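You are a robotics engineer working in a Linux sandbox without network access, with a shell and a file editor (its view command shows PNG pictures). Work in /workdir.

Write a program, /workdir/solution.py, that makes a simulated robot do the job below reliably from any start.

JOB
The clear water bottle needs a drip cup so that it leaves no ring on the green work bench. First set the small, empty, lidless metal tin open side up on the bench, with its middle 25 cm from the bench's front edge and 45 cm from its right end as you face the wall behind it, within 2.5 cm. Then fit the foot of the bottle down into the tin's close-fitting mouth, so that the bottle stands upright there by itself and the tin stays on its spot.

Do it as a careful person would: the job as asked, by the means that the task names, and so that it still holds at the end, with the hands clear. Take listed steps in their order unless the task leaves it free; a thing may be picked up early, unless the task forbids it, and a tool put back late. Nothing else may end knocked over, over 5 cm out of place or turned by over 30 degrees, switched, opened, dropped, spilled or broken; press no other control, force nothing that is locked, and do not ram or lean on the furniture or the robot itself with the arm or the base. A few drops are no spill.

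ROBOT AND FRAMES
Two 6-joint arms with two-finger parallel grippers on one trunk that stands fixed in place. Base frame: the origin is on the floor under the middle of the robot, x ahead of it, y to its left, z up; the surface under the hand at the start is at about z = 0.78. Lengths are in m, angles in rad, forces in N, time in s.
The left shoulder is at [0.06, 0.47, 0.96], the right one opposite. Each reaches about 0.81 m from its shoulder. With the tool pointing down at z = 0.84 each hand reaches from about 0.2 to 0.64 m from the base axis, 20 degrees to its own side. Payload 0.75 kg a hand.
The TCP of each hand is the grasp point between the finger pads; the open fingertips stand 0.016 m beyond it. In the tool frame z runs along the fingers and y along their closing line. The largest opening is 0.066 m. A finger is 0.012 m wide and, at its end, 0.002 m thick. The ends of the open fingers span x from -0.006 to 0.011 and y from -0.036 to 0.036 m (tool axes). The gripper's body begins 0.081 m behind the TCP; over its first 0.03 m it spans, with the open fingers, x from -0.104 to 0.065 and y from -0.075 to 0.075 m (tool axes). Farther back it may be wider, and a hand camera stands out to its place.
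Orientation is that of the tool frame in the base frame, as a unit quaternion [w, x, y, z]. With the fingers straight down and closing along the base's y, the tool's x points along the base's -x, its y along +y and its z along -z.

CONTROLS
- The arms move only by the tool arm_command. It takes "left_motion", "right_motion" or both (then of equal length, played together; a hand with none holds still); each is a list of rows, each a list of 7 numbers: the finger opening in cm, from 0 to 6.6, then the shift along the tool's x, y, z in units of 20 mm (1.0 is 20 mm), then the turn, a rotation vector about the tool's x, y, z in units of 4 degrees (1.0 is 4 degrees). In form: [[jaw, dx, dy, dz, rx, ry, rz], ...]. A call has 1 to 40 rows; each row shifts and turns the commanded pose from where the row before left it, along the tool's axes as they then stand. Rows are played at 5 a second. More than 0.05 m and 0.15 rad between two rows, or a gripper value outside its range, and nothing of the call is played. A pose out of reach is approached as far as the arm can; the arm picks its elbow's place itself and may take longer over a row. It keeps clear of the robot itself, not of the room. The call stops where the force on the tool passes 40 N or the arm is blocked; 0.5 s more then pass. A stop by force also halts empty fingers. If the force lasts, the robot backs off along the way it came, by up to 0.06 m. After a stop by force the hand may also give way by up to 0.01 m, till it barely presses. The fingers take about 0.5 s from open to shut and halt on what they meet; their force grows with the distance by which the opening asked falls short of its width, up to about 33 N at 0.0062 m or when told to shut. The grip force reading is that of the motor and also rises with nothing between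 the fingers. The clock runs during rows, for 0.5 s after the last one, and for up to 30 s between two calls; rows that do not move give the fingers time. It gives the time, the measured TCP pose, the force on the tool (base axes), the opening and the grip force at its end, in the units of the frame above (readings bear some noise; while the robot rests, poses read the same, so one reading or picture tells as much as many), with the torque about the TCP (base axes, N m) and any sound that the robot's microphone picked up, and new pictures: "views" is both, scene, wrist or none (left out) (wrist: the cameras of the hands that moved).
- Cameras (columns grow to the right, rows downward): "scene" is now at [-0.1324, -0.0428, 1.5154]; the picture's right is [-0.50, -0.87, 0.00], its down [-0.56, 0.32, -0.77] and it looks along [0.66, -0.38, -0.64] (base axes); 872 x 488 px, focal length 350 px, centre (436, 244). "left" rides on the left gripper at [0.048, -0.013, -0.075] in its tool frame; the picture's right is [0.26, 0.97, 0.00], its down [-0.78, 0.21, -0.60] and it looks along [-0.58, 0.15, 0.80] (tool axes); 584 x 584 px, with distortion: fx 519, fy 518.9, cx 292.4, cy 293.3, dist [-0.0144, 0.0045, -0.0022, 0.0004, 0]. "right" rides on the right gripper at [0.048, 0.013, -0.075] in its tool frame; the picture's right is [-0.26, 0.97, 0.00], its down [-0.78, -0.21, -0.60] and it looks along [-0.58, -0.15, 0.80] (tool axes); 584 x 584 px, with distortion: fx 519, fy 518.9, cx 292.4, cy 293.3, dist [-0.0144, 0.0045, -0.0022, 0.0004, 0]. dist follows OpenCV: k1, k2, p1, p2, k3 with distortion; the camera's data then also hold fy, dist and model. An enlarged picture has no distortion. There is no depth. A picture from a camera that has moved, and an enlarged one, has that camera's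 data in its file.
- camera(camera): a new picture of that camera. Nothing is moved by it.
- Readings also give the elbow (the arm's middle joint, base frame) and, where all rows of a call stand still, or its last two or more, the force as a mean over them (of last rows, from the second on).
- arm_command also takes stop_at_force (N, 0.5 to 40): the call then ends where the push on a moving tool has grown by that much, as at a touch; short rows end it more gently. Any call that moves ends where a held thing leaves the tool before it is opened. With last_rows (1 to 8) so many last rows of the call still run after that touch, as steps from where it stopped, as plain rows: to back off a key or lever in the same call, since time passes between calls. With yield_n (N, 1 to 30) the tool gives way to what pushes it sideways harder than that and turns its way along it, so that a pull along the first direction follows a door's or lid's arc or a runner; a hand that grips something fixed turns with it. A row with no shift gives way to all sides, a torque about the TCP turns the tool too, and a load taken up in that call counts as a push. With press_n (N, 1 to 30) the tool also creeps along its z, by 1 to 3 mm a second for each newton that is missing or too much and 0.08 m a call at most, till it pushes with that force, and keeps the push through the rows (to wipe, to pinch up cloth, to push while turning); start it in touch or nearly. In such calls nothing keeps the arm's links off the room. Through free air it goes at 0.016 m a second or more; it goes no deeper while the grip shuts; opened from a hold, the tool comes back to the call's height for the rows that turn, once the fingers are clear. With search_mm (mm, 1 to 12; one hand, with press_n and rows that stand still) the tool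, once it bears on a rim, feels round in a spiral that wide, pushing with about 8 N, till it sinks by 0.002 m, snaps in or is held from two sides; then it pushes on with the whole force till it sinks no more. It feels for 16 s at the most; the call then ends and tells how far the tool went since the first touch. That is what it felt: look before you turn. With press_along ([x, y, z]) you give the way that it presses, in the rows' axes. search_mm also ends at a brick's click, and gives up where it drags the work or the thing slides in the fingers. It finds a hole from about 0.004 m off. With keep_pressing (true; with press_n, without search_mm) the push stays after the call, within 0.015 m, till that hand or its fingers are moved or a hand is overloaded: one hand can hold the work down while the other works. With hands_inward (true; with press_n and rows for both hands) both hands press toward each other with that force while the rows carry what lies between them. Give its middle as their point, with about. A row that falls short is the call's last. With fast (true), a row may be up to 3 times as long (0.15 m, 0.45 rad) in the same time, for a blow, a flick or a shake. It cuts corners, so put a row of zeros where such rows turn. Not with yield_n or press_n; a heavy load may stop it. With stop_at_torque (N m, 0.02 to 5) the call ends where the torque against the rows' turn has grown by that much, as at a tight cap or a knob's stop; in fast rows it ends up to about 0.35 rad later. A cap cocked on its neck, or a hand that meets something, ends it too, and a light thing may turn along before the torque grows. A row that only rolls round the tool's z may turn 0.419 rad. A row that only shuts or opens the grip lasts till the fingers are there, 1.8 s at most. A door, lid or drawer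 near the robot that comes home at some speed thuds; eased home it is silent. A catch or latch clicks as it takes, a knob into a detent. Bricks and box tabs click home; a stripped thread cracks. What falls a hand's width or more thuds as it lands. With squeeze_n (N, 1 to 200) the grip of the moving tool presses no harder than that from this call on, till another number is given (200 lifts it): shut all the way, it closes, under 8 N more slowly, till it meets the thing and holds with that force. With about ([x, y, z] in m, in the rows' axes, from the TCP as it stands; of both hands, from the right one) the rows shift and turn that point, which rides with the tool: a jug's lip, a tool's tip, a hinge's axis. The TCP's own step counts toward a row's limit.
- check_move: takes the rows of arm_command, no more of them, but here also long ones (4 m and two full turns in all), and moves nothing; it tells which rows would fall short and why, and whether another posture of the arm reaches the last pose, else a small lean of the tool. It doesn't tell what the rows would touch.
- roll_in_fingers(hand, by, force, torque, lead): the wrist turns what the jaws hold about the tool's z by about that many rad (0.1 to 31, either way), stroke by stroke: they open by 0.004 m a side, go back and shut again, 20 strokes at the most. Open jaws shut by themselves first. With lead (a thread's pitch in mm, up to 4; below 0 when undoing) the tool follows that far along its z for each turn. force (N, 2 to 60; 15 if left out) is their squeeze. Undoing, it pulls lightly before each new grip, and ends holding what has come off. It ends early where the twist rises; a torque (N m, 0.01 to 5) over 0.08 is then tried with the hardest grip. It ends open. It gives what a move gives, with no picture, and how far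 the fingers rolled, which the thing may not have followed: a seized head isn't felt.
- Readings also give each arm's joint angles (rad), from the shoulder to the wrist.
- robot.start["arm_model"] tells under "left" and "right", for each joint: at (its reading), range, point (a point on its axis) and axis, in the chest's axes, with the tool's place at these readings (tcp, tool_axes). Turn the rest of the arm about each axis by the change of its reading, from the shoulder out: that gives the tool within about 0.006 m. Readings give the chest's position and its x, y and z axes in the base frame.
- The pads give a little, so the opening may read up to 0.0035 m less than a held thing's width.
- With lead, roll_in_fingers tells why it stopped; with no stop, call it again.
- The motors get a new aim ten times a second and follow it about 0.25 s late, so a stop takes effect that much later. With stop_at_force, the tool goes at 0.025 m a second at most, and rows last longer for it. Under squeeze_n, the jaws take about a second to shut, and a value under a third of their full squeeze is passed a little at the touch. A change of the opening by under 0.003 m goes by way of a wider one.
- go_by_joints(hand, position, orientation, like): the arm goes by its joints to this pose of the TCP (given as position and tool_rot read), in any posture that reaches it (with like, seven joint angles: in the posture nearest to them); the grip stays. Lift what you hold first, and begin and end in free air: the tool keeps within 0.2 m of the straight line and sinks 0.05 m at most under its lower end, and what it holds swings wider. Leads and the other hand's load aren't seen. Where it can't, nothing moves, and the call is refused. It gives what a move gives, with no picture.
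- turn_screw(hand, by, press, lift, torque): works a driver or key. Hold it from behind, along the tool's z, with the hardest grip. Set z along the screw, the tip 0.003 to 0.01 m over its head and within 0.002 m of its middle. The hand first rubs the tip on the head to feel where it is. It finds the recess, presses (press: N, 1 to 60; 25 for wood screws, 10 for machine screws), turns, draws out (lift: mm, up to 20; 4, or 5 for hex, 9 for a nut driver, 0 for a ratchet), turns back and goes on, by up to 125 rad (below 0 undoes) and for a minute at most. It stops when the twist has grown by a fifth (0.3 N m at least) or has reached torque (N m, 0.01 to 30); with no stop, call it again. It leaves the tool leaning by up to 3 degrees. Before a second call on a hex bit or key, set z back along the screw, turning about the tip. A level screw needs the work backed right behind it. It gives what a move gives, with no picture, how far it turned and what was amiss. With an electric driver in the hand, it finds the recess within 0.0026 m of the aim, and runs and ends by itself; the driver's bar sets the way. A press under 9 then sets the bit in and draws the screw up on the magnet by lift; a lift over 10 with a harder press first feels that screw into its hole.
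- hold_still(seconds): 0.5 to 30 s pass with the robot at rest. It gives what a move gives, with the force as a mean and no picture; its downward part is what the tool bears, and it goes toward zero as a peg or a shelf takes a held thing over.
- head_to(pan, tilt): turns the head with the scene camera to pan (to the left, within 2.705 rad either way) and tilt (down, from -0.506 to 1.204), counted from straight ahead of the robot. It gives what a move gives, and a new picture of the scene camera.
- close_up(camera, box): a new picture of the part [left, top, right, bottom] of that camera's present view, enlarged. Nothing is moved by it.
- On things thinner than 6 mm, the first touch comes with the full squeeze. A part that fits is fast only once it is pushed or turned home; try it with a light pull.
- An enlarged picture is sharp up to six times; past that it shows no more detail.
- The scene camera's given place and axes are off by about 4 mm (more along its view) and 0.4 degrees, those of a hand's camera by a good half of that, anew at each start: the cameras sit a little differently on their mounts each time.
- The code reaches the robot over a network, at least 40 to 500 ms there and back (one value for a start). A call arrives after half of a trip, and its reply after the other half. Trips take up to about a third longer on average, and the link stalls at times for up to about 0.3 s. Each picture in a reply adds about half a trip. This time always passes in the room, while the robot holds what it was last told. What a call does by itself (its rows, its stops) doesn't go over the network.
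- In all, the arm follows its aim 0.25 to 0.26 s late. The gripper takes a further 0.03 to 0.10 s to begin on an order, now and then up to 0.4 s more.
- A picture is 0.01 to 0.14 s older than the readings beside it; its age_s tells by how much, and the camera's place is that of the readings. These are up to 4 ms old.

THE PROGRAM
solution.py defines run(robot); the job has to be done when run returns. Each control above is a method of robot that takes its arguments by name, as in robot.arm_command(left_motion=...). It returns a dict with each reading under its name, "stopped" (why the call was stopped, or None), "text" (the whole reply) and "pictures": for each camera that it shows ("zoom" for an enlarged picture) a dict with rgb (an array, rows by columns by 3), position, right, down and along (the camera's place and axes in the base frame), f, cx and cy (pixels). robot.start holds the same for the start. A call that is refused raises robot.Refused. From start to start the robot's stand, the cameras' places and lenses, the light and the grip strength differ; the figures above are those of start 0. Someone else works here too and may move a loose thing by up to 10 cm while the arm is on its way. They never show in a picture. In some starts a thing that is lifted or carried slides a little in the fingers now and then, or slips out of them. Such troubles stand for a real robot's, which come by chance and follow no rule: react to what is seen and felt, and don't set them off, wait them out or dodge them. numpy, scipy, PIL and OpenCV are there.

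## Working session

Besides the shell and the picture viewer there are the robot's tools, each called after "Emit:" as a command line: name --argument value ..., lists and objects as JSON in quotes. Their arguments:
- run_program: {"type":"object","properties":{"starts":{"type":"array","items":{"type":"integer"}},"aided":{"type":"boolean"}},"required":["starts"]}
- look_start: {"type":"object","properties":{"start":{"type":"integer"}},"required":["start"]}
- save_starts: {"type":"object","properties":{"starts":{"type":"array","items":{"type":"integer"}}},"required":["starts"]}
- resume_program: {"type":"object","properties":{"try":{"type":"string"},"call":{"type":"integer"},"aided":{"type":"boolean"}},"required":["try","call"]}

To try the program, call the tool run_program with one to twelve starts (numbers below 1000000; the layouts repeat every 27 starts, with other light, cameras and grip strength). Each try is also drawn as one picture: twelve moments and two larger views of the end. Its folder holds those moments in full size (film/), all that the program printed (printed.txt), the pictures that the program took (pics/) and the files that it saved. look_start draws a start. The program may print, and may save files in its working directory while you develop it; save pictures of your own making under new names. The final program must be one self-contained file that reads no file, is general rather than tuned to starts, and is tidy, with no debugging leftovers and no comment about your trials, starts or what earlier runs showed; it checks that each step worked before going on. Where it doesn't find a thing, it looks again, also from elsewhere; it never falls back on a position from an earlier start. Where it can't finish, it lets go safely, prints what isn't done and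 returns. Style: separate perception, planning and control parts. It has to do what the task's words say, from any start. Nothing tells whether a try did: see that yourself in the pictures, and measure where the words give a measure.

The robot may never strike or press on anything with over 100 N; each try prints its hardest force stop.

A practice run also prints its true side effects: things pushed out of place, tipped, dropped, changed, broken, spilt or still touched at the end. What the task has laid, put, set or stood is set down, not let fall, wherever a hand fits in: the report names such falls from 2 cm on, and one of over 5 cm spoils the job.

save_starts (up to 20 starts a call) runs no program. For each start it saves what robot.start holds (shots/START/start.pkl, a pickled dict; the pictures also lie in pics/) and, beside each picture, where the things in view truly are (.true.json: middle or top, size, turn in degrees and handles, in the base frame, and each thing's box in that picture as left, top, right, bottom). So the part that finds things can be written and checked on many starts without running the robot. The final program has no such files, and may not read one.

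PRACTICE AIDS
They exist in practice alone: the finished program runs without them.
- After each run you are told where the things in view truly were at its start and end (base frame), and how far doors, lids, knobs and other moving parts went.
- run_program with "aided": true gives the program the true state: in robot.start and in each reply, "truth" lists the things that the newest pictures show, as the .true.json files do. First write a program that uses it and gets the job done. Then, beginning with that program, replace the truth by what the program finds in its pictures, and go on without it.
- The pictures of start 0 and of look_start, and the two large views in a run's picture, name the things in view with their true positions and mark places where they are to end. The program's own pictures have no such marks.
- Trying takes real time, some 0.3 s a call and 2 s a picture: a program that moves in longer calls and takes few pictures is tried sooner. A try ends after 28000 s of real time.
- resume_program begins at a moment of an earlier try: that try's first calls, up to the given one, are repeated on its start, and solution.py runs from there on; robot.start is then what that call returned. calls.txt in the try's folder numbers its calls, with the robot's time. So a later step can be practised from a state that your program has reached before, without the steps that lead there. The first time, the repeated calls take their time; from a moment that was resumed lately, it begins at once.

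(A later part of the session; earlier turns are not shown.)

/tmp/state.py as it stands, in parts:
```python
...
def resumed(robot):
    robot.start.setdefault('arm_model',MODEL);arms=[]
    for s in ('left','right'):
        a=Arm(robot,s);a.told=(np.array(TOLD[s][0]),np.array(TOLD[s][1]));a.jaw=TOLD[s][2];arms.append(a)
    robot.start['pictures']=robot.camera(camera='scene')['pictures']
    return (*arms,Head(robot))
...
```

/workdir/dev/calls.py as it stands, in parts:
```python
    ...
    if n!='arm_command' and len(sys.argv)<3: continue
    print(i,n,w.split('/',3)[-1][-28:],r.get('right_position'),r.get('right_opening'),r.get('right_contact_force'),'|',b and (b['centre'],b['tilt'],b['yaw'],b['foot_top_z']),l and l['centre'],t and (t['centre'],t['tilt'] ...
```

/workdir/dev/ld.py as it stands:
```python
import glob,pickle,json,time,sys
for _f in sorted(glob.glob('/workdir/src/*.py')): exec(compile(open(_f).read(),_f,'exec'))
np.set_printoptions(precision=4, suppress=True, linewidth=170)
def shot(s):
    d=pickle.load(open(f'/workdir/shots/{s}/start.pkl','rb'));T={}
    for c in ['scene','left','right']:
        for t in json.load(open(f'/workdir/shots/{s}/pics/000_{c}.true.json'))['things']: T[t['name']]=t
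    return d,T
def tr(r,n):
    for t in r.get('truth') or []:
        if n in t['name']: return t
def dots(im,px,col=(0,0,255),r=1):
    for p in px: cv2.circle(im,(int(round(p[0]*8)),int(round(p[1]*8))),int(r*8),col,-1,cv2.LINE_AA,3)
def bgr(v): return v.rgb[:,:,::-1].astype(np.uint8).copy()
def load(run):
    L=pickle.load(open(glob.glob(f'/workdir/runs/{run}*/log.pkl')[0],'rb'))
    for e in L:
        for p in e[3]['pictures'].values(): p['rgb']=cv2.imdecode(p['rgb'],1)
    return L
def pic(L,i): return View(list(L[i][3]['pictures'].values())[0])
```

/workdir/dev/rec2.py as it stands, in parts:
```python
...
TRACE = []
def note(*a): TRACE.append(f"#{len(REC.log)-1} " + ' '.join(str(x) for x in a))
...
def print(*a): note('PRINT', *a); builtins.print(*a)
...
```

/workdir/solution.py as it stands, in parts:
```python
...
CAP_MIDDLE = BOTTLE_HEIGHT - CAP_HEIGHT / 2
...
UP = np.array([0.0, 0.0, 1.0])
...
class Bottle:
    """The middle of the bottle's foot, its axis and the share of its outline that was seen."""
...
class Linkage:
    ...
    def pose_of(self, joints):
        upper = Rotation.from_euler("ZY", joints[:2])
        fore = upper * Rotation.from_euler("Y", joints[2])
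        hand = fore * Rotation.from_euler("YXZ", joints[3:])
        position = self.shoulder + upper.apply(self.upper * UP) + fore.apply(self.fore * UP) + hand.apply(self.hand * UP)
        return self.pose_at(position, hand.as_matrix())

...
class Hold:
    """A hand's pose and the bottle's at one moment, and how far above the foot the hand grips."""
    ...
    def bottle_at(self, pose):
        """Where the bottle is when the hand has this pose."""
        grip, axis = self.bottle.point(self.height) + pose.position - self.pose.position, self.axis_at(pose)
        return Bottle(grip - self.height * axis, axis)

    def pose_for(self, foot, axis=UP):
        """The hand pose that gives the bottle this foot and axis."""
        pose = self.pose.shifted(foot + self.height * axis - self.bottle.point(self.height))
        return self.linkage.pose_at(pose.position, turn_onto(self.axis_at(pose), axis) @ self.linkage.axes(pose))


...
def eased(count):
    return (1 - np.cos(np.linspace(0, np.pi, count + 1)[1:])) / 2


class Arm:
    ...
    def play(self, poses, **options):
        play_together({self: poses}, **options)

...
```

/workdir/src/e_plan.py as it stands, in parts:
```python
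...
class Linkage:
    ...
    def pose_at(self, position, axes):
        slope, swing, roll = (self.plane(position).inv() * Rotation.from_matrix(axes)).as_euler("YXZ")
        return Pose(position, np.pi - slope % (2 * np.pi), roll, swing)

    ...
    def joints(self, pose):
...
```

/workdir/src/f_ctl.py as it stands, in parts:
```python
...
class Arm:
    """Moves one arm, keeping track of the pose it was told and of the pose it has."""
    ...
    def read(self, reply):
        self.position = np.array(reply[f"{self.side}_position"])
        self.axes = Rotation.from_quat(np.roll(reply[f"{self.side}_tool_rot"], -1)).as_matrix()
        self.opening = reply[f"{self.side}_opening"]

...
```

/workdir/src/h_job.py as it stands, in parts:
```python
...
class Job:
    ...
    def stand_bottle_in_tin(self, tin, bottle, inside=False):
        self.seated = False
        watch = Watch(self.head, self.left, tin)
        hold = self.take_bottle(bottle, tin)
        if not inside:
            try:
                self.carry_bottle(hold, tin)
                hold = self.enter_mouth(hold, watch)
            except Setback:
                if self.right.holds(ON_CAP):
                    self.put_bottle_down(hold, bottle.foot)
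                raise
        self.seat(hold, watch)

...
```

Emit:
run_program --starts '[0,1,2]' --aided true

```text
start 0: the program ran to its end; ended at 65 s after 63 calls; force stops 0; side effects: none; picture: runs/032_start0/film.png
truly, at the start (base frame, m): used-up polish tin middle [0.45, 0.08, 0.789], turned -90.0 degrees; green work bench top [0.49, 0.32, 0.78], turned -90.0 degrees; water bottle middle [0.53, -0.2, 0.886], turned -90.0 degrees; lid middle [0.53, -0.2, 0.99], turned -90.0 degrees; sole brush middle [0.55, -0.38, 0.797], turned -70.0 degrees; right bench drawer middle [0.406, -0.187, 0.662], slid to 0.0 (shut 0.0, open 0.33); right small cupboard door middle [0.774, -0.119, 1.002], turned to 0.0 degrees (shut 0.0, open 112.0)
truly, at the end (base frame, m): used-up polish tin middle [0.549, -0.067, 0.789], turned -100.0 degrees; green work bench top [0.49, 0.32, 0.78], turned -90.0 degrees; water bottle middle [0.53, -0.2, 0.886], turned -90.0 degrees; lid middle [0.53, -0.2, 0.99], turned -90.0 degrees
truly, parts that move: right bench drawer slides from 0 (shut) to 330 (open) mm: 0 at the start, 0 to 0 on the way, 0 at the end; right small cupboard door turns from 0 (shut) to 112 (open) degrees: 0 at the start, 0 to 0 on the way, 0 at the end; middle bench drawer slides from 0 (shut) to 330 (open) mm: 0 at the start, 0 to 0 on the way, 0 at the end; left small cupboard door turns from 0 (shut) to 112 (open) degrees: 0 at the start, 0 to 0 on the way, 0 at the end
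Looking again: the tin is not where it was.
Looking again: the tin is out of reach.
Looking again: the tin is out of reach.
Looking again: the tin is out of reach.
Looking again: the tin is out of reach.
Looking again: the tin is out of reach.
Looking again: the tin is out of reach.
Looking again: the tin is out of reach.
Looking again: the tin is out of reach.
Looking again: the tin is out of reach.
Looking again: the tin is out of reach.
Not done: the bottle does not stand in the tin on its spot.

start 1: the program ran to its end; ended at 569 s after 344 calls; force stops 1, the hardest at 40 N; side effects: none; picture: runs/032_start1/film.png
truly, at the start (base frame, m): used-up polish tin middle [0.45, 0.18, 0.789], turned -90.0 degrees; green work bench top [0.49, 0.42, 0.78], turned -90.0 degrees; water bottle middle [0.53, -0.1, 0.886], turned -90.0 degrees; lid middle [0.53, -0.1, 0.99], turned -90.0 degrees; right bench drawer middle [0.406, -0.087, 0.662], slid to 0.0 (shut 0.0, open 0.33); sole brush middle [0.55, -0.28, 0.797], turned -70.0 degrees
truly, at the end (base frame, m): used-up polish tin middle [0.459, 0.025, 0.789], turned -116.0 degrees; green work bench top [0.49, 0.42, 0.78], turned -90.0 degrees; water bottle middle [0.459, 0.025, 0.89], turned -78.0 degrees
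truly, parts that move: right bench drawer slides from 0 (shut) to 330 (open) mm: 0 at the start, 0 to 0 on the way, 0 at the end; middle bench drawer slides from 0 (shut) to 330 (open) mm: 0 at the start, 0 to 0 on the way, 0 at the end; left small cupboard door turns from 0 (shut) to 112 (open) degrees: 0 at the start, 0 to 0 on the way, 0 at the end; right small cupboard door turns from 0 (shut) to 112 (open) degrees: 0 at the start, 0 to 0 on the way, 0 at the end
Looking again: the foot did not find the tin's mouth.
Looking again: the bottle is not where it was.
Looking again: the foot did not find the tin's mouth.
While pressing, an arm stopped: stopped in row 5 (left hand): the force on the tool passed its limit at 40 N (the readings are from after the stop); the commanded pose is now the measured one.
Looking again: the tin is no longer seen under the bottle.
Looking again: the watching hand does not see the tin.
Looking again: the watching hand does not see the tin.
Looking again: the watching hand does not see the tin.
Looking again: the watching hand does not see the tin.
Looking again: the watching hand does not see the tin.
Looking again: the watching hand does not see the tin.
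Not done: the bottle does not stand in the tin on its spot.

start 2: the program ran to its end; ended at 515 s after 326 calls; force stops 0; side effects: none; picture: runs/032_start2/film.png
truly, at the start (base frame, m): used-up polish tin middle [0.45, 0.13, 0.789], turned -90.0 degrees; green work bench top [0.49, 0.37, 0.78], turned -90.0 degrees; water bottle middle [0.53, -0.15, 0.886], turned -90.0 degrees; lid middle [0.53, -0.15, 0.99], turned -90.0 degrees; sole brush middle [0.55, -0.33, 0.797], turned -70.0 degrees; right bench drawer middle [0.406, -0.137, 0.662], slid to 0.0 (shut 0.0, open 0.33)
truly, at the end (base frame, m): used-up polish tin middle [0.465, -0.037, 0.789], turned -134.0 degrees; green work bench top [0.49, 0.37, 0.78], turned -90.0 degrees; water bottle middle [0.528, -0.145, 0.886], turned -90.0 degrees; lid middle [0.528, -0.145, 0.99], turned -90.0 degrees
truly, parts that move: right bench drawer slides from 0 (shut) to 330 (open) mm: 0 at the start, 0 to 0 on the way, 0 at the end; middle bench drawer slides from 0 (shut) to 330 (open) mm: 0 at the start, 0 to 0 on the way, 0 at the end; left small cupboard door turns from 0 (shut) to 112 (open) degrees: 0 at the start, 0 to 0 on the way, 0 at the end; right small cupboard door turns from 0 (shut) to 112 (open) degrees: 0 at the start, 0 to 0 on the way, 0 at the end
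Looking again: the tin is not where it was.
Looking again: the foot did not find the tin's mouth.
Looking again: an arm stopped: out of reach.
Not done: the bottle does not stand in the tin on its spot.
```

```bash
cd /workdir; cat > dev/tr <<'E'
#!/bin/bash
sed -E "s/np.float64//g; s/array//g; s/([0-9]\.[0-9]{4})[0-9]+/\1/g; s/stand_bottle_in_tin\///; s/ +/ /g; s/\[ /[/g; s/[(),']//g; s/\. / /g; s/\.\]/]/g" /workdir/runs/$1*/trace.txt
E
dev/tr 032_start0 | head -62 | cut -c1-170 | tail -50
```

```text
#9 TRUE place_tin/look tin [0.45 0.08 0.789] 0 bottle [0.53 -0.2 0.886] 0 gap [80 -280 -19] [0 0]
#9 SEE find_rims [[0.4489 0.0773 0.7975] [-0.8 -1.4] 0.97]
#10 MOVE 17.4 l place_tin/settle/nudge [0.4694 0.1002 0.828] open 0.0661 0.1 F [-11 9 3] 
#11 MOVE 18.6 l place_tin/settle/nudge [0.4696 0.1032 0.8264] open 0.0661 0.0 F [5 -6 -3] 
#12 TRUE place_tin/look tin [0.45 0.08 0.789] 0 bottle [0.53 -0.2 0.886] 0 gap [80 -280 -19] [0 0]
#12 SEE find_rims [[0.4477 0.0792 0.7976] [-0.5 -0.3] 0.52]
#13 MOVE 20.6 l place_tin/settle/nudge [0.468 0.1032 0.8006] open 0.04 0.0 F [0 -2 5] 
#14 MOVE 22.1 l place_tin/grip [0.469 0.1038 0.8004] open 0.0036 33.5 F [-1 -0 7] 
#15 MOVE 23.4 l place_tin/carry/glide [0.4668 0.107 0.8017] open 0.0036 33.1 F [8 -8 -10] 
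#16 MOVE 24.6 l place_tin/carry/settle/nudge [0.4647 0.1051 0.803] open 0.0036 33.1 F [11 -9 -9] 
#17 MOVE 25.7 l place_tin/carry/settle/nudge [0.4671 0.1055 0.8116] open 0.0036 33.1 F [0 0 -9] 
#18 MOVE 29.7 l place_tin/carry/glide [0.4963 -0.0544 0.8107] open 0.0036 33.0 F [-14 19 4] 
#19 MOVE 31.3 l place_tin/carry/settle/nudge [0.4964 -0.056 0.8129] open 0.0036 33.0 F [6 -6 -4] 
#20 MOVE 33.2 l place_tin/settle/nudge [0.4959 -0.0567 0.8006] open 0.0036 32.9 F [-7 9 7] 
#21 MOVE 34.6 l place_tin/grip [0.4964 -0.0565 0.8003] open 0.0395 0.1 F [-6 9 6] 
#22 MOVE 37.2 l place_tin/nudge [0.4968 -0.0577 0.8337] open 0.0395 0.1 F [9 -12 -6] 
#23 MOVE 38.5 l park/park/grip [0.497 -0.0577 0.8346] open 0.0655 0.0 F [-0 1 -8] 
#24 MOVE 39.9 l park/park/move [0.4644 -0.0185 0.9071] open 0.0655 0.0 F [14 -15 -4] 
#25 MOVE 44.7 l park/park/move [0.3291 0.473 1.2153] open 0.0655 0.1 F [-2 -2 -10] 
#26 TRUE tin/views/zoom tin [0.461 -0.086 0.789] 0 bottle [0.53 -0.2 0.886] 0 gap [69 -114 -19] [0 0]
#26 SEE find_rims [[0.458  -0.0879 0.7863] [0.4 0.1] 0.96]
#27 TRUE tin/tin_near/zoom tin [0.461 -0.086 0.789] 0 bottle [0.53 -0.2 0.886] 0 gap [69 -114 -19] [0 0]
#27 SEE find_rims [[0.4535 -0.0874 0.7916] [0.4 0 ] 1.0]
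#28 TRUE bottle/views/zoom tin [0.461 -0.086 0.789] 0 bottle [0.53 -0.2 0.886] 0 gap [69 -114 -19] [0 0]
#28 SEE find_standing_bottle [0.5122 -0.1981 0.7823] [0.2 0.3] 0.97
#29 MOVE 50.3 l place_tin/move [0.3986 -0.013 0.9003] open 0.0655 0.0 F [-7 12 2] 
#30 MOVE 51.7 l place_tin/move [0.4243 -0.0523 0.8459] open 0.0655 0.1 F [-10 14 4] 
#31 TRUE place_tin/look tin [0.549 -0.067 0.789] 0 bottle [0.53 -0.2 0.886] 0 gap [-19 -133 -19] [0 0]
#31 SEE find_rims []
#31 PRINT Looking again: the tin is not where it was.
#32 MOVE 53.6 l park/park/move [0.3952 -0.0099 0.9229] open 0.0655 0.0 F [10 -15 -5] 
#33 MOVE 58.2 l park/park/move [0.3264 0.4724 1.2187] open 0.0655 0.0 F [-6 -2 -12] 
#34 TRUE tin/views/zoom tin [0.549 -0.067 0.789] 0 bottle [0.53 -0.2 0.886] 0 gap [-19 -133 -19] [0 0]
#34 SEE find_rims [[0.5483 -0.0681 0.7834] [0.3 0.3] 0.98]
#35 TRUE tin/tin_near/zoom tin [0.549 -0.067 0.789] 0 bottle [0.53 -0.2 0.886] 0 gap [-19 -133 -19] [0 0]
#35 SEE find_rims [[0.5414 -0.0677 0.7906] [0.5 0.1] 0.96]
#36 TRUE bottle/views/zoom tin [0.549 -0.067 0.789] 0 bottle [0.53 -0.2 0.886] 0 gap [-19 -133 -19] [0 0]
#36 SEE find_standing_bottle [0.5123 -0.1981 0.7821] [0.2 0.3] 0.97
#36 PRINT Looking again: the tin is out of reach.
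#37 TRUE tin/views/zoom tin [0.549 -0.067 0.789] 0 bottle [0.53 -0.2 0.886] 0 gap [-19 -133 -19] [0 0]
#37 SEE find_rims [[0.5487 -0.0681 0.7831] [0.3 0.2] 0.98]
#38 TRUE tin/tin_near/zoom tin [0.549 -0.067 0.789] 0 bottle [0.53 -0.2 0.886] 0 gap [-19 -133 -19] [0 0]
#38 SEE find_rims [[0.5417 -0.0677 0.7904] [0.5 0.1] 0.94]
#39 TRUE bottle/views/zoom tin [0.549 -0.067 0.789] 0 bottle [0.53 -0.2 0.886] 0 gap [-19 -133 -19] [0 0]
#39 SEE find_standing_bottle [0.5123 -0.1981 0.7823] [0.2 0.3] 0.97
#39 PRINT Looking again: the tin is out of reach.
#40 TRUE tin/views/zoom tin [0.549 -0.067 0.789] 0 bottle [0.53 -0.2 0.886] 0 gap [-19 -133 -19] [0 0]
#40 SEE find_rims [[0.5487 -0.0681 0.783 ] [0.3 0.2] 0.97]
#41 TRUE tin/tin_near/zoom tin [0.549 -0.067 0.789] 0 bottle [0.53 -0.2 0.886] 0 gap [-19 -133 -19] [0 0]
#41 SEE find_rims [[0.5413 -0.0677 0.7907] [0.5 0.1] 0.94]
```

```bash
cd /workdir; dev/tr 032_start0 | head -8 | grep SEE| cut -c1-150; dev/tr 032_start1 | grep -v TRUE | grep -v find_rims | sed -n '/take_bottle/,$p' | sed 's/MOVE //; s/SEE //; s/open //; s/enter_mouth/em/; s/tin \[.*gap/T/' | head -48 | cut -c1-130
```

```text
#3 SEE find_bench [0.4606 -0.0781 0.78 ]
#4 SEE find_rims [[0.4468 0.0798 0.7863] [0.3 0.3] 1.0]
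#5 SEE find_rims [[0.4424 0.0789 0.7916] [0.5 0.1] 1.0]
#32 61.4 r take_bottle/move [0.4718 -0.1344 1.042] 0.066 0.1 F [-10 -11 -3] 
#33 find_cap [0.5268 -0.1075 0.9839] [-1.1 0.4] 1.0
#34 64.1 r take_bottle/settle/nudge [0.5009 -0.1222 1.0079] 0.066 0.0 F [-12 -9 -1] 
#35 65.5 r take_bottle/settle/nudge [0.5041 -0.1254 1.008] 0.066 0.0 F [9 9 3] 
#36 66.9 r take_bottle/settle/nudge [0.5008 -0.1229 1.0054] 0.066 0.1 F [12 8 3] 
#37 68.3 r take_bottle/settle/nudge [0.5014 -0.1244 1.0051] 0.066 0.0 F [8 8 -3] 
#38 find_cap [0.5274 -0.1075 0.9847] [-1.5 -0.2] 1.0
#39 71.3 r take_bottle/settle/nudge [0.5276 -0.109 0.9809] 0.066 0.0 F [-12 -10 0] 
#40 find_cap [0.5269 -0.108  0.9857] [3.4 3.3] 0.86
#41 73.5 r take_bottle/grip [0.5282 -0.1086 0.9814] 0.0282 33.3 F [-10 -9 0] 
#42 74.9 r carry_bottle/carry/glide [0.5264 -0.1085 0.9906] 0.0282 33.3 F [1 0 -14] 
#43 76.2 r carry_bottle/carry/settle/nudge [0.5266 -0.108 0.9933] 0.0282 32.7 F [6 4 -10] 
#44 77.8 r carry_bottle/carry/settle/nudge [0.5264 -0.1068 1.0093] 0.0282 33.6 F [7 5 -9] 
#45 81.4 r carry_bottle/carry/glide [0.4719 0.0124 1.0111] 0.0282 33.1 F [-14 -19 -8] 
#46 82.8 r carry_bottle/carry/settle/nudge [0.4713 0.0133 1.0108] 0.0282 33.1 F [-12 -15 -6] 
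#48 measure gap [5  -0.9 8.5] [-1  0.5] 0.87 guess [0.2 -1.3 13 ] T [4 -0 12] [-1.1 0.6]
#49 85.9 r em/nudge [0.4684 0.0135 1.0051] 0.0282 33.3 F [15 18 -4] 
#51 measure gap [-3.4 0.8 2.5] [1.1 0 ] 0.82 guess [-2.4 1.5 2.8] T [-3 2 5] [0 0]
#52 88.6 r em/nudge [0.4665 0.0126 1.0047] 0.0282 33.2 F [18 21 -3] 
#54 measure gap [-1.3 -0.6 2.6] [-0.2 0.2] 0.84 guess [-1.6 -1.1 2.1] T [-2 -0 6] [-1.1 0.6]
#55 91.8 r em/nudge [0.4691 0.0118 1.0019] 0.0282 33.2 F [-7 -6 -2] 
#56 93.7 r em/press_together [0.4685 0.0096 0.9984] 0.0282 32.9 F [-10 -12 0] 
#58 measure gap [-1.9 -4.4 -4.9] [0.9 0.5] 0.83 guess [-2.3 -4.5 -3.6] T [-3 -4 -1] [0 0.6]
#59 97.4 r em/nudge [0.4683 0.0116 1.0027] 0.0282 33.1 F [1 0 -15] 
#61 measure gap [2  -1.4 0.9] [-0.5 0.6] 0.88 guess [1.2 -2.3 -0.8] T [3 -2 4] [-1.7 1.1]
#62 100.2 r em/nudge [0.4677 0.0122 1.0078] 0.0282 33.0 F [8 11 -8] 
#64 measure gap [0.7 2.1 6 ] [-0.7 -0.3] 0.85 guess [-0.1 2.3 6 ] T [1 2 9] [-1.1 0 ]
#65 103.3 r em/nudge [0.4684 0.0116 1.0096] 0.0282 32.6 F [-15 -16 -6] 
#67 measure gap [0.1 2.6 7.3] [0.1 -0.7] 0.88 guess [0.3 2.5 7.8] T [0 3 10] [-0.6 -0.6]
#68 106.3 r em/nudge [0.4676 0.0109 1.0037] 0.0282 33.3 F [3 2 2] 
#70 measure gap [-1.9 -2.4 0.4] [0.8 0.5] 0.83 guess [-0.9 -2.3 1.1] T [-1 -3 4] [-0.6 1.1]
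#71 109.6 r em/nudge [0.4653 0.0114 1.0006] 0.0282 32.9 F [15 16 -6] 
#73 measure gap [-1.8 -1.5 -1.8] [0.1 0.5] 0.83 guess [-2.7 -1  -2.8] T [-3 -1 2] [-0.6 0.6]
#74 112.2 r em/nudge [0.4672 0.0112 1.0066] 0.0282 33.4 F [0 -0 -14] 
#76 measure gap [-0.2 0  4.9] [-0.3 -0 ] 0.87 guess [-0.3 -0.5 4.2] T [-1 1 8] [-0.6 0 ]
#77 115.6 r em/nudge [0.4688 0.0114 1.0037] 0.0282 32.6 F [-1 0 1] 
#78 117.4 r em/press_together [0.4664 0.009 0.9987] 0.0282 32.7 F [-7 -8 3] 
#80 measure gap [0.8 -4.7 -8.8] [0.3 0.9] 0.74 guess [-4.6 -4  -3.1] T [-4 -5 -2] [0 1.1]
#81 121.3 r em/nudge [0.4653 0.0095 1.0051] 0.0282 32.7 F [2 1 -14] 
#83 measure gap [-1.3 -0.6 2.9] [0.9 0.6] 0.78 guess [1  -1.4 -2.4] T [-2 -0 6] [0 0.6]
#84 124.0 r em/nudge [0.4646 0.0091 1.0031] 0.0282 32.8 F [18 20 -3] 
#85 125.8 r em/press_together [0.4625 0.0071 0.9983] 0.0282 33.4 F [-0 1 3] 
#87 measure gap [-0.5 -2.6 -8.5] [0.9 0.6] 0.64 guess [-3.3 -2.7 -3.9] T [-5 -3 -2] [0 1.1]
#88 128.6 r put_bottle_down/carry_bottle/carry/glide [0.4565 0.0025 1.0106] 0.0282 32.2 F [17 19 -4] 
#89 130.2 r put_bottle_down/carry_bottle/carry/settle/nudge [0.4559 0.0034 1.0118] 0.0282 33.2 F [-12 -15 -8] 
#90 133.8 r put_bottle_down/carry_bottle/carry/glide [0.5247 -0.1087 1.0089] 0.0282 33.2 F [17 14 -4] 
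#91 135.3 r put_bottle_down/carry_bottle/carry/settle/nudge [0.526 -0.1084 1.012] 0.0282 32.6 F [-16 -13 -8] 
#92 137.5 r put_bottle_down/settle/nudge [0.5265 -0.1079 0.9811] 0.0282 32.8 F [5 2 7] 
```

```bash
cd /workdir; cat > dev/leads.py <<'E'
exec(open('/workdir/dev/ld.py').read())
def real(K,pose):
    q=K.joints(pose);h=Rotation.from_euler('YXZ',q[3:]);e=h.as_euler('ZYZ')
    if abs(e[0])>np.pi/2: e=np.array([e[0]-np.sign(e[0])*np.pi,-e[1],e[2]-np.sign(e[2])*np.pi])
    return np.r_[q[:3],e]
def walk(run,s):
    L=load(run)
    class F: start=L[0][3]
    a=Arm(F,s);p,R=a.told
    for i,(name,w,kw,r) in enumerate(L):
        if s+'_motion' not in kw: continue
        for row in kw[s+'_motion']:
            p=p+R@np.array(row[1:4])*.02;R=R@Rotation.from_rotvec(np.array(row[4:])*4,degrees=True).as_matrix()
        b=a.pose;a.read(r);yield i,w,a.linkage,b,a.linkage.pose_at(p,R),a.pose,r
        if r['stopped'] or 'out of reach' in r['text']: p,R=a.position,a.axes
if __name__=='__main__':
    lo,hi=int(sys.argv[3]),int(sys.argv[4]);f=lambda x:' '.join('%4d'%round(1e3*v) for v in x)
    for i,w,K,b,aim,now,r in walk(sys.argv[1],sys.argv[2]):
        if lo<=i<=hi: print(i,w[-5:],'dq',f(real(K,now)-real(K,b)),'| lead',f(real(K,aim)-real(K,now)),'| q',f(real(K,now)[3:]))
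E
python3 dev/leads.py 032_start1 right 34 86
```

```text
34 nudge dq   -8  127  -57  -52  -72   25 | lead   -2   11   -8  -14  -10    6 | q  -27  392    5
35 nudge dq  -13    1    1   39   -6  -43 | lead    1  -11    7  -22  -12   16 | q   12  386  -39
36 nudge dq   12    0    8  -36   -7   42 | lead    1  -16    6   -1   -5   -1 | q  -24  379    4
37 nudge dq   -6   -1    1   25    2  -25 | lead   -2  -19    5    2    4  -10 | q    0  381  -21
39 nudge dq   -8  121  -97   12  -24   -8 | lead    2   11   -9  -10   -8    5 | q   12  357  -29
41 /grip dq    0    1   -2    2   -2    0 | lead    2    9   -7  -12   -6    4 | q   14  356  -29
42 glide dq    0   -6  -41   11   81  -18 | lead    8  -47  -14  -30   -1   23 | q   25  437  -46
43 nudge dq    2   -2   -4  -12    2   12 | lead    6  -45  -10  -18  -15   15 | q   13  439  -34
44 nudge dq    4  -24    0  -16  -12   19 | lead    5  -47  -10  -21  -11   15 | q   -3  428  -15
45 glide dq  205  146 -239  -18   96   15 | lead    3    1  -12    1   -6  -10 | q  -21  523    0
46 nudge dq    1    1   -1    6    0  -13 | lead   -1    0  -11   10  -14  -11 | q  -15  523  -13
49 nudge dq   -2    0   16   37  -10  -18 | lead   -3  -46    2    7   -9  -11 | q   23  513  -31
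52 nudge dq    4   -9   20  -17  -19   -1 | lead    4  -46   -1  -14  -12   14 | q    6  494  -32
55 nudge dq   -8    5    3   29  -12  -19 | lead    1    0    3  -16  -16   13 | q   36  482  -51
56 ether dq    0    2    1  -12   15    7 | lead    4   14    7   -8   -3    7 | q   24  498  -44
59 nudge dq    6    0  -12  -25    8   17 | lead    4  -52   -9   -4   -8    3 | q   -1  505  -27
62 nudge dq   -3   -6   -4   27    3  -15 | lead   -1  -51   -5   -6  -10    4 | q   26  508  -42
65 nudge dq   -4   -2   -3   13    4   -7 | lead   -2    2  -15   -9    0    6 | q   39  513  -49
68 nudge dq    3    7    0  -20   10   11 | lead    3   -1    5   -6  -10    4 | q   19  523  -38
71 nudge dq    4   -4   21   -3  -25    0 | lead    2  -47   -2  -11   -9    8 | q   16  498  -38
74 nudge dq   -3   -2  -15    5   14    1 | lead   -2  -48   -8   -1  -10   -1 | q   21  512  -37
77 nudge dq   -4    3   10   17  -23  -15 | lead    0    3   -4   -9   -4    9 | q   37  489  -53
78 ether dq    0    3   -3   -1   31    3 | lead    1   15    0   -9    0    9 | q   37  520  -50
81 nudge dq    2   -4  -17    0   27    9 | lead    2  -53   -2    3  -16   -6 | q   36  547  -41
84 nudge dq    2  -10   34   -7  -48    0 | lead    3  -53   11  -10  -21    6 | q   29  498  -41
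85 ether dq   -1    1    3    8   17   -4 | lead    1   10    8   -8   -1    6 | q   37  515  -44
```

```bash
cd /workdir; cat > dev/leadstat.py <<'E'
src=open('/workdir/dev/leads.py').read();exec(src[:src.index("if __name__")])
for run in sys.argv[1:]:
  for s in ('left','right'):
    rows={0:[],1:[]}
    for i,w,K,b,aim,now,r in walk(run,s):
        if not w.endswith(('nudge','glide')): continue
        held=s=='right' and .02<r['right_opening']<.035
        if held and now.position[2]<1.0: continue
        if s=='left' and now.position[2]<.805: continue
        rows[int(held)].append(np.r_[K.joints(now)-K.joints(b),K.joints(aim)-K.joints(now)])
    for h,v in rows.items():
        if len(v)<6: continue
        v=1e3*np.array(v);o=''
        for j in range(6):
            dn,up=v[v[:,j]<-1.5,6+j],v[v[:,j]>1.5,6+j]
            o+=' | %5.1f %5.1f ±%.1f'%(np.median(dn) if len(dn) else 99,np.median(up) if len(up) else 99,np.std(np.r_[dn-dn.mean(),up-up.mean()]))
        print(run[-7:],s[0],h,'%3d'%len(v),o)
E
python3 dev/leadstat.py 032_start0 032_start1 032_start2 006 2>/dev/null;  python3 dev/leads.py 032_start2 right 0 400 | head -24
```

```text
_start0 l 0   6  |  -1.9   2.7 ±1.2 | -31.4   8.2 ±15.6 |  -0.8   5.8 ±5.2 |  99.0  -1.5 ±5.3 |  -6.4  -3.3 ±3.5 |  99.0   2.6 ±2.6
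_start1 l 0  43  |  -1.8   2.7 ±2.7 | -35.7  11.2 ±5.0 |  -3.3   7.5 ±4.2 |  -6.5  -0.2 ±4.8 |  -2.4  -0.9 ±6.0 |   1.3   1.0 ±2.6
_start1 r 0  19  |   0.0   4.4 ±1.6 | -29.1  11.3 ±1.9 |  -5.3   5.5 ±5.4 | -11.3  -2.7 ±6.4 |   4.5   4.4 ±3.0 |  -6.9  -5.6 ±2.7
_start1 r 1  43  |  -0.5   3.1 ±1.8 | -47.6   1.5 ±13.0 |  -7.8   4.8 ±5.8 | -15.6 -10.2 ±5.5 |   1.3   4.6 ±3.7 |  -1.9  -2.8 ±2.3
_start2 l 0  64  |  -0.9   2.9 ±0.9 | -38.9   4.3 ±7.2 |  -2.6   9.4 ±4.9 |  -7.6  -5.4 ±4.1 |   1.2   1.5 ±2.6 |   1.4   1.6 ±2.9
_start2 r 1  20  |  -1.4   2.6 ±1.8 | -48.1   1.3 ±1.6 | -12.1   4.1 ±2.6 |  -9.8  -6.1 ±3.6 |   2.8  -0.6 ±3.6 |   0.0   1.3 ±2.1
2 /move dq -922 -716  291   26  -61 -910 | lead   28   -9  -18  -27    2   16 | q   27 1566  -16
176 /move dq  616  526  202  -15 -1101    8 | lead    4   11   -7  -12   -8    8 | q   12  465   -8
178 nudge dq   25  107  -19  -35 -102  -12 | lead    3   12  -12   -4   -5    2 | q  -23  363  -19
179 nudge dq   -6    1   -1   42    1  -40 | lead    1   12    5  -20   -1   24 | q   19  364  -60
180 nudge dq   -2    0    4  -36    4   39 | lead    2   11    8   -6   -3    7 | q  -17  368  -21
181 nudge dq    0    1    3   30   -1  -35 | lead    5   11    9  -16   -7   16 | q   13  367  -55
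183 nudge dq    3  121  -85  -19  -40   22 | lead    3   13  -12  -14   -5   15 | q   -6  327  -33
185 /grip dq    1    1   -2   -3   -1    2 | lead    2   12   -9  -12   -4   13 | q   -9  325  -31
186 glide dq    4   -5  -17  -14   48   13 | lead    4  -45  -12  -12   -9    8 | q  -23  374  -17
187 nudge dq    1   -2    1   -7   -3    8 | lead    2  -43  -13   -5   -8    0 | q  -30  371   -9
188 nudge dq    0  -28   -5   18    2  -26 | lead    1  -48   -8  -21  -13   18 | q  -12  373  -35
189 glide dq  211   91 -146  -32   49   33 | lead    3    2  -15    4   -6   -4 | q  -44  421   -2
190 nudge dq    0    1   -6   14   -2  -16 | lead    3    0  -10   -8  -13    8 | q  -30  419  -17
191 nudge dq    1    4    8   -4   -9    7 | lead    2    1    3    7   -4   -6 | q  -34  410  -10
194 nudge dq    0   -4  -21   52   62  -39 | lead   -1  -50  -10   -6  -10    8 | q   18  472  -49
197 nudge dq    4   -5   19  -32  -37   19 | lead    2  -48    4    0   -7    3 | q  -15  434  -30
200 nudge dq   22  -16   56  -77  -52   56 | lead    3  -49    8   -8  -16    7 | q  -91  382   26
201 ether dq    0    2    8   -2   -9   -2 | lead    0   11    5   -1    8    2 | q  -94  373   24
204 nudge dq   25  -35   30 -119  -26   90 | lead    3  -45    2   -6  -13    4 | q -212  347  113
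207 nudge dq  -42   31  -65  199   69 -143 | lead   -1    3  -18   -9    0   10 | q  -13  417  -30
210 nudge dq   -1   14  -26  -36   26   23 | lead   -2    2  -14   10   -2   -6 | q  -49  443   -6
213 nudge dq    2    1    8   10  -11    4 | lead   -3  -43    5   20  -12  -21 | q  -39  432   -2
216 nudge dq   14  -11   24  -51  -24   27 | lead    3  -48    5   -4  -10    3 | q  -90  408   25
219 nudge dq  -18   14  -21   84   18  -62 | lead   -2    1  -12    0   -5    2 | q   -7  426  -37
```

```bash
cd /workdir; python3 dev/state.py 032_start1 46 > dev/state032.py; cat > dev/y2.py <<'E'

def step(a,pose,rows,gain):
    K=a.linkage;wanted,before=K.joints(pose),K.joints(a.pose)
    way,j=(wanted>before).astype(int),np.arange(6);moving=np.abs(wanted-before)>.001
    q0=K.joints(a.aim);q1=np.where(moving,wanted+a.leads[way,j],q0)
    sh=eased(rows) if rows>2 else [.5,1]
    a.play([K.pose_of(q0+s*(q1-q0)) for s in sh]+[K.pose_of(q1)]);TRACE.pop()
    now=K.joints(a.pose);a.leads[way,j]+=gain*np.where(moving,wanted-now,0)
    return wanted-before,now-wanted,q1-now
def trim(h,foot,js):
    K=h.linkage;q=K.joints(h.pose);st=np.eye(6)[js];f0=h.bottle_at(K.pose_of(q)).foot
    J=(np.array([h.bottle_at(K.pose_of(q+1e-4*s)).foot for s in st])-f0)/1e-4
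    return K.pose_of(q+np.linalg.solve(J.T,foot-f0)@st)
def run(robot):
    L,R,H=resumed(robot);rng=np.random.default_rng(0)
    f0=np.array([.47,.02,.81]);h0=Hold(R.linkage,R.pose,Bottle(f0,UP),CAP_MIDDLE);f=lambda x:' '.join('%3d'%round(1e3*v) for v in x)
    for name,rows,js in (('full2',2,None),('full8',8,None),('trim8',8,[1,3,5]),('trim2',2,[1,3,5]),('big8',8,[0,1,2]),('full16',16,None)):
        R.leads=np.array([[-1,-48,-11,-15,-2,-6],[4,2,4,-6,4,2]])*1e-3;M=[]
        step(R,h0.pose_for(f0),8,0)
        for k in range(12):
            g=f0+rng.uniform(-.0025,.0025,3)
            h=replace(h0,pose=R.pose,bottle=h0.bottle_at(R.pose))
            d,m,l=step(R,h0.pose_for(g) if js is None else trim(h,g,js),rows,.3)
            M.append(1e3*(h0.bottle_at(R.pose).foot-g));note(name,f(d),'| miss',f(m),'| lead',f(l),'|',M[-1].round(1))
        note('RMS',name,np.sqrt(np.mean(np.square(M),0)).round(2),(1e3*R.leads).round().tolist())
E
cat src/[a-g]*.py dev/state032.py dev/y2.py dev/rec2.py > solution.py
```

```text
(no output)
```

Emit:
resume_program --try "runs/032_start1" --call 46 --aided true

```text
start 1: the program ran to its end; ended at 277 s after 79 calls; force stops 0; side effects: bottle/cap is still touched; picture: runs/033_start1/film.png
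truly, at the start (base frame, m): used-up polish tin middle [0.45, 0.18, 0.789], turned -90.0 degrees; green work bench top [0.49, 0.42, 0.78], turned -90.0 degrees; water bottle middle [0.53, -0.1, 0.886], turned -90.0 degrees; lid middle [0.53, -0.1, 0.99], turned -90.0 degrees; right bench drawer middle [0.406, -0.087, 0.662], slid to 0.0 (shut 0.0, open 0.33); sole brush middle [0.55, -0.28, 0.797], turned -70.0 degrees
truly, at the end (base frame, m): used-up polish tin middle [0.471, 0.022, 0.789], turned -107.0 degrees; green work bench top [0.49, 0.42, 0.78], turned -90.0 degrees; water bottle middle [0.474, 0.02, 0.913], turned -78.0 degrees; lid middle [0.471, 0.023, 1.016], turned -78.0 degrees; right bench drawer middle [0.406, -0.087, 0.662], slid to 0.0 (shut 0.0, open 0.33); right small cupboard door middle [0.774, -0.019, 1.002], turned to 0.0 degrees (shut 0.0, open 112.0); middle bench drawer middle [0.406, 0.42, 0.662], slid to 0.0 (shut 0.0, open 0.33); sole brush middle [0.55, -0.28, 0.797], turned -70.0 degrees; left small cupboard door middle [0.774, 0.259, 1.002], turned to 0.0 degrees (shut 0.0, open 112.0)
truly, parts that move: right bench drawer slides from 0 (shut) to 330 (open) mm: 0 at the start, 0 to 0 on the way, 0 at the end; middle bench drawer slides from 0 (shut) to 330 (open) mm: 0 at the start, 0 to 0 on the way, 0 at the end; left small cupboard door turns from 0 (shut) to 112 (open) degrees: 0 at the start, 0 to 0 on the way, 0 at the end; right small cupboard door turns from 0 (shut) to 112 (open) degrees: 0 at the start, 0 to 0 on the way, 0 at the end
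```

```bash
cd /workdir; dev/tr 033 | grep RMS; grep -E "full16|trim8" runs/033_start1/trace.txt | grep -v RMS | cut -d' ' -f3-
```

```text
#14 RMS full2 [1.53 0.89 1.19] [[-2.0 -50.0 -9.0 -15.0 1.0 -4.0] [3.0 -0.0 4.0 -8.0 1.0 0.0]]
#27 RMS full8 [1.33 1.34 1.51] [[-1.0 -49.0 -11.0 -15.0 -1.0 -4.0] [3.0 1.0 3.0 -7.0 2.0 -3.0]]
#40 RMS trim8 [1.6 1.33 1.33] [[-1.0 -51.0 -11.0 -16.0 -2.0 -5.0] [4.0 -1.0 4.0 -12.0 4.0 -3.0]]
#53 RMS trim2 [1.56 2.11 2.89] [[-1.0 -50.0 -11.0 -10.0 -2.0 -5.0] [4.0 1.0 4.0 -3.0 4.0 -2.0]]
#66 RMS big8 [1.2 0.96 2.29] [[-1.0 -50.0 -14.0 -15.0 -2.0 -6.0] [3.0 1.0 0.0 -6.0 4.0 2.0]]
#79 RMS full16 [1.04 1.82 2.04] [[-1.0 -49.0 -15.0 -6.0 2.0 -5.0] [4.0 1.0 -3.0 -4.0 4.0 -1.0]]
  0   1   0  -4   0   1 | miss   1   5  -5   3  -1   5 | lead   0  -3  -6 -18   1  -3 | [-1.4  1.5 -1.3]
  0  -8   0   8   0 -20 | miss  -1   3  -2   2   2  -4 | lead   1 -51  -4  -8  -1  -2 | [ 1.4 -1.5 -1. ]
  0   1   0  -5   0  -3 | miss   1   5   0  -4   0  -6 | lead   1  -4  -3 -12  -1   1 | [ 0.9  0.2 -2.3]
  0  -6   0   8   0  16 | miss  -1   1   1   2  -1  -1 | lead   1 -50  -4  -9   0   1 | [-0.5 -1.  -1.1]
  0   0   0  -5   0   8 | miss   1  -1  -1   4  -7   5 | lead   1 -48  -3 -19   7  -4 | [-3.   1.8  0.9]
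  0   1   0   0   0 -48 | miss   1  -1   1 -10   9   4 | lead  -1   0  -3  -9  -2  -7 | [3.3 1.5 2. ]
  0  10   0  -4   0  27 | miss  -1  -1   2   0  -3  -6 | lead   1   1  -5 -16   2   6 | [ 0.1 -0.9 -0.1]
  0  -8   0   2   0   6 | miss   0   5  -5   7  -3  10 | lead   1 -54   0 -14   5  -9 | [-2.3  0.8 -1.8]
  0  -4   0   6   0   3 | miss   0   0   0   7   1  -3 | lead   1 -50   1 -16   4   2 | [-0.7 -2.2 -0.7]
  0   6   0 -10   0 -21 | miss   1   1   1  -4  -1   2 | lead   0  -1   0 -12   5  -6 | [-0.1  1.4 -0.5]
  0  -1   0  -2   0   3 | miss   1   2  -2   3   6   4 | lead   0  -3   2 -17  -1  -5 | [ 0.3 -0.9 -1. ]
  0  -9   0  11   0   2 | miss  -1   3  -1   2   1   2 | lead   1 -53   3 -13  -3  -4 | [ 0.4 -1.1 -1.5]
 -3  -4   7 -12   3   4 | miss   0  -2  10  -7   0  -1 | lead  -1 -46  -6  -8   4   3 | [-0.8 -1.1 -2.2]
  3   6 -17  10   0   1 | miss   2  -1   7  -6   3   9 | lead   2   3 -18   0   1  -7 | [-1.6  0.7 -1.5]
  1  -1 -11  12  -3  -9 | miss   0   5   2   0   0   0 | lead   1  -1 -15  -4  -2  -6 | [-1.  -1.3 -4.1]
 -5 -13  11  -6   0   0 | miss  -2   3   0   1  -6  -2 | lead   1 -51   1 -14   4  -4 | [-1.   0.  -1.9]
  1  -7  -1   4   6   2 | miss  -1  -1   3  -2  -4  -1 | lead   4 -47 -17  -2   8   4 | [-0.5  0.2 -0.1]
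  0   2   0  -1   4   1 | miss   4   3  -4  -9   3  10 | lead   0   0 -13  -4   2  -7 | [0.3 5.4 1.6]
 -4  12 -12  11  -3 -10 | miss   1   2   0   0  -3   0 | lead  -2   0 -14  -3   1  -6 | [-1.5  1.3 -0.9]
  4  -9  15  -7   3   0 | miss   0   2   3  -2   0  -6 | lead   4 -50  -2  -9   5   0 | [ 0.  -1.2 -2.2]
 -3  -1 -17  15   0   6 | miss   1  -3   1   0   2   2 | lead  -2 -46 -15  -3   2  -2 | [-0.   0.2  1.3]
  2  -4  14  -8  -2  -2 | miss   0   1   0  -1  -6  -1 | lead   3 -49   1  -9   5  -5 | [-1.4  1.6 -0.3]
 -2   1   8  -9   6   1 | miss   1  -2  12 -12   2   1 | lead  -2   3 -12   2   2  -2 | [-0.3 -0.6 -2.2]
 -6   4 -20  18  -2  -1 | miss   0   3   1   3  -4  -3 | lead  -1  -1 -16  -6   4  -3 | [-1.8 -1.  -2.8]
```

```bash
cd /workdir; dev/tr 032_start2 | grep -E "find_bench|tin_near|place_tin/(grip|look)" -A1 | grep -v "^--" | sed 's/bottle \[.*//; s/place_tin//; s/MOVE //; s/SEE //' | sed -n '1,2p;12,44p' | cut -c1-110; dev/tr 032_start2 | grep measure\  | sed 's/SEE //; s/tin \[.*gap/T/' | grep gap | grep -v TRUE| head -9 | cut -c1-130
```

```text
#3 find_bench [0.4852 -0.0334 0.78 ]
#4 TRUE tin/views/zoom tin [0.45 0.13 0.789] 0 
#22 find_rims [[0.4665 0.0622 0.7936] [-0.1 -0.3] 0.49]
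#26 42.9 l /grip [0.4923 0.0878 0.7992] open 0.0035 22.9 F [3 -4 9] 
#27 44.3 l /carry/glide [0.4848 0.0907 0.8017] open 0.0035 22.9 F [5 -5 -9] 
#34 56.4 l /grip [0.4998 -0.0043 0.7985] open 0.0402 0.0 F [1 -1 6] 
#35 59.1 l /nudge [0.4963 -0.0029 0.8267] open 0.0402 0.1 F [-0 2 -9] 
#40 TRUE tin/tin_near/zoom tin [0.461 -0.039 0.789] 0 
#40 find_rims [[0.4659 -0.0389 0.8056] [-0.5 0.4] 0.98]
#44 TRUE /look tin [0.461 -0.039 0.789] 0 
#44 find_rims [[0.4623 -0.0314 0.7917] [-0.6 -2.5] 0.79]
#47 TRUE /look tin [0.461 -0.039 0.789] 0 
#47 find_rims [[0.4611 -0.0318 0.7936] [-0.1 -0.3] 0.43]
#51 85.6 l /grip [0.484 -0.0126 0.7987] open 0.0035 23.1 F [0 -1 6] 
#52 86.9 l /carry/glide [0.4844 -0.0077 0.8038] open 0.0035 23.2 F [14 -17 -9] 
#59 96.6 l /grip [0.502 -0.0016 0.7986] open 0.0402 0.1 F [5 -4 7] 
#60 99.3 l /nudge [0.5004 -0.0023 0.8308] open 0.0405 0.0 F [-2 2 -8] 
#65 TRUE tin/tin_near/zoom tin [0.463 -0.037 0.789] 0 
#65 find_rims [[0.4689 -0.036  0.8054] [-0.5 0.4] 0.97]
#69 TRUE /look tin [0.463 -0.037 0.789] 0 
#69 find_rims [[0.4651 -0.0286 0.7917] [-0.6 -2.5] 0.8]
#72 TRUE /look tin [0.463 -0.037 0.789] 0 
#72 find_rims [[0.4641 -0.0292 0.7933] [-0.1 -0.3] 0.43]
#76 125.6 l /grip [0.4901 -0.0073 0.7991] open 0.0038 22.9 F [-0 -0 8] 
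#77 127.0 l /carry/glide [0.4865 -0.0042 0.7994] open 0.0038 22.8 F [17 -16 -8] 
#84 136.6 l /grip [0.4994 -0.0035 0.7985] open 0.0397 0.1 F [-6 7 6] 
#85 139.4 l /nudge [0.4962 -0.0031 0.8274] open 0.0397 0.0 F [-3 2 -9] 
#90 TRUE tin/tin_near/zoom tin [0.46 -0.039 0.789] 0 
#90 find_rims [[0.4662 -0.0384 0.8052] [-0.5 0.3] 0.99]
#94 TRUE /look tin [0.46 -0.039 0.789] 0 
#94 find_rims [[0.4624 -0.0308 0.7917] [-0.6 -2.5] 0.79]
#98 TRUE /look tin [0.46 -0.039 0.789] 0 
#98 find_rims [[0.4611 -0.0317 0.7932] [-0.1 -0.3] 0.44]
#102 167.8 l /grip [0.4859 -0.0125 0.7993] open 0.0038 22.5 F [-11 13 9] 
#103 169.2 l /carry/glide [0.4849 -0.0076 0.8008] open 0.0038 23.3 F [15 -18 -9] 
#193 measure gap [9.7 1.7 2.6] [-1.7 -0.2] 0.78 guess [6  -0.2 5.8] T [9 1 5] [-1.1 -0.6]
#196 measure gap [-3.4 -0.8 5.3] [1  0.3] 0.72 guess [-3.8 -1  4.4] T [-3 -1 9] [0.6 0 ]
#199 measure gap [1.5 1.3 4.1] [2.2 -0.5] 0.77 guess [3.8 0.6 5.3] T [2 1 8] [-0.6 -0.6]
#203 measure gap [-3  -1.6 -8 ] [3  -0.1] 0.46 guess [-1  -1.1 -6.6] T [0 -3 -3] [-2.8 0.6]
#206 measure gap [3  -0  7.4] [-4.8 0.6] 0.63 guess [0.6 0.3 3.8] T [3 0 10] [-5.5 0 ]
#209 measure gap [-2.3 3.2 6 ] [-0.3 -0.9] 0.69 guess [-1.7 1.4 5.1] T [-2 3 9] [-0.6 -1.1]
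#212 measure gap [2.5 -1.9 5 ] [-0.3 0.4] 0.69 guess [3.3 -1.7 5 ] T [2 -2 8] [-0.6 0 ]
#215 measure gap [-1.9 1.6 0.9] [1.8 -0.4] 0.61 guess [-0.3 1.4 2.6] T [-1 1 6] [0 -0.6]
#218 measure gap [0.6 0  2.5] [-1.9 0.4] 0.69 guess [-0.7 0.7 0.4] T [1 0 6] [-2.2 0 ]
```

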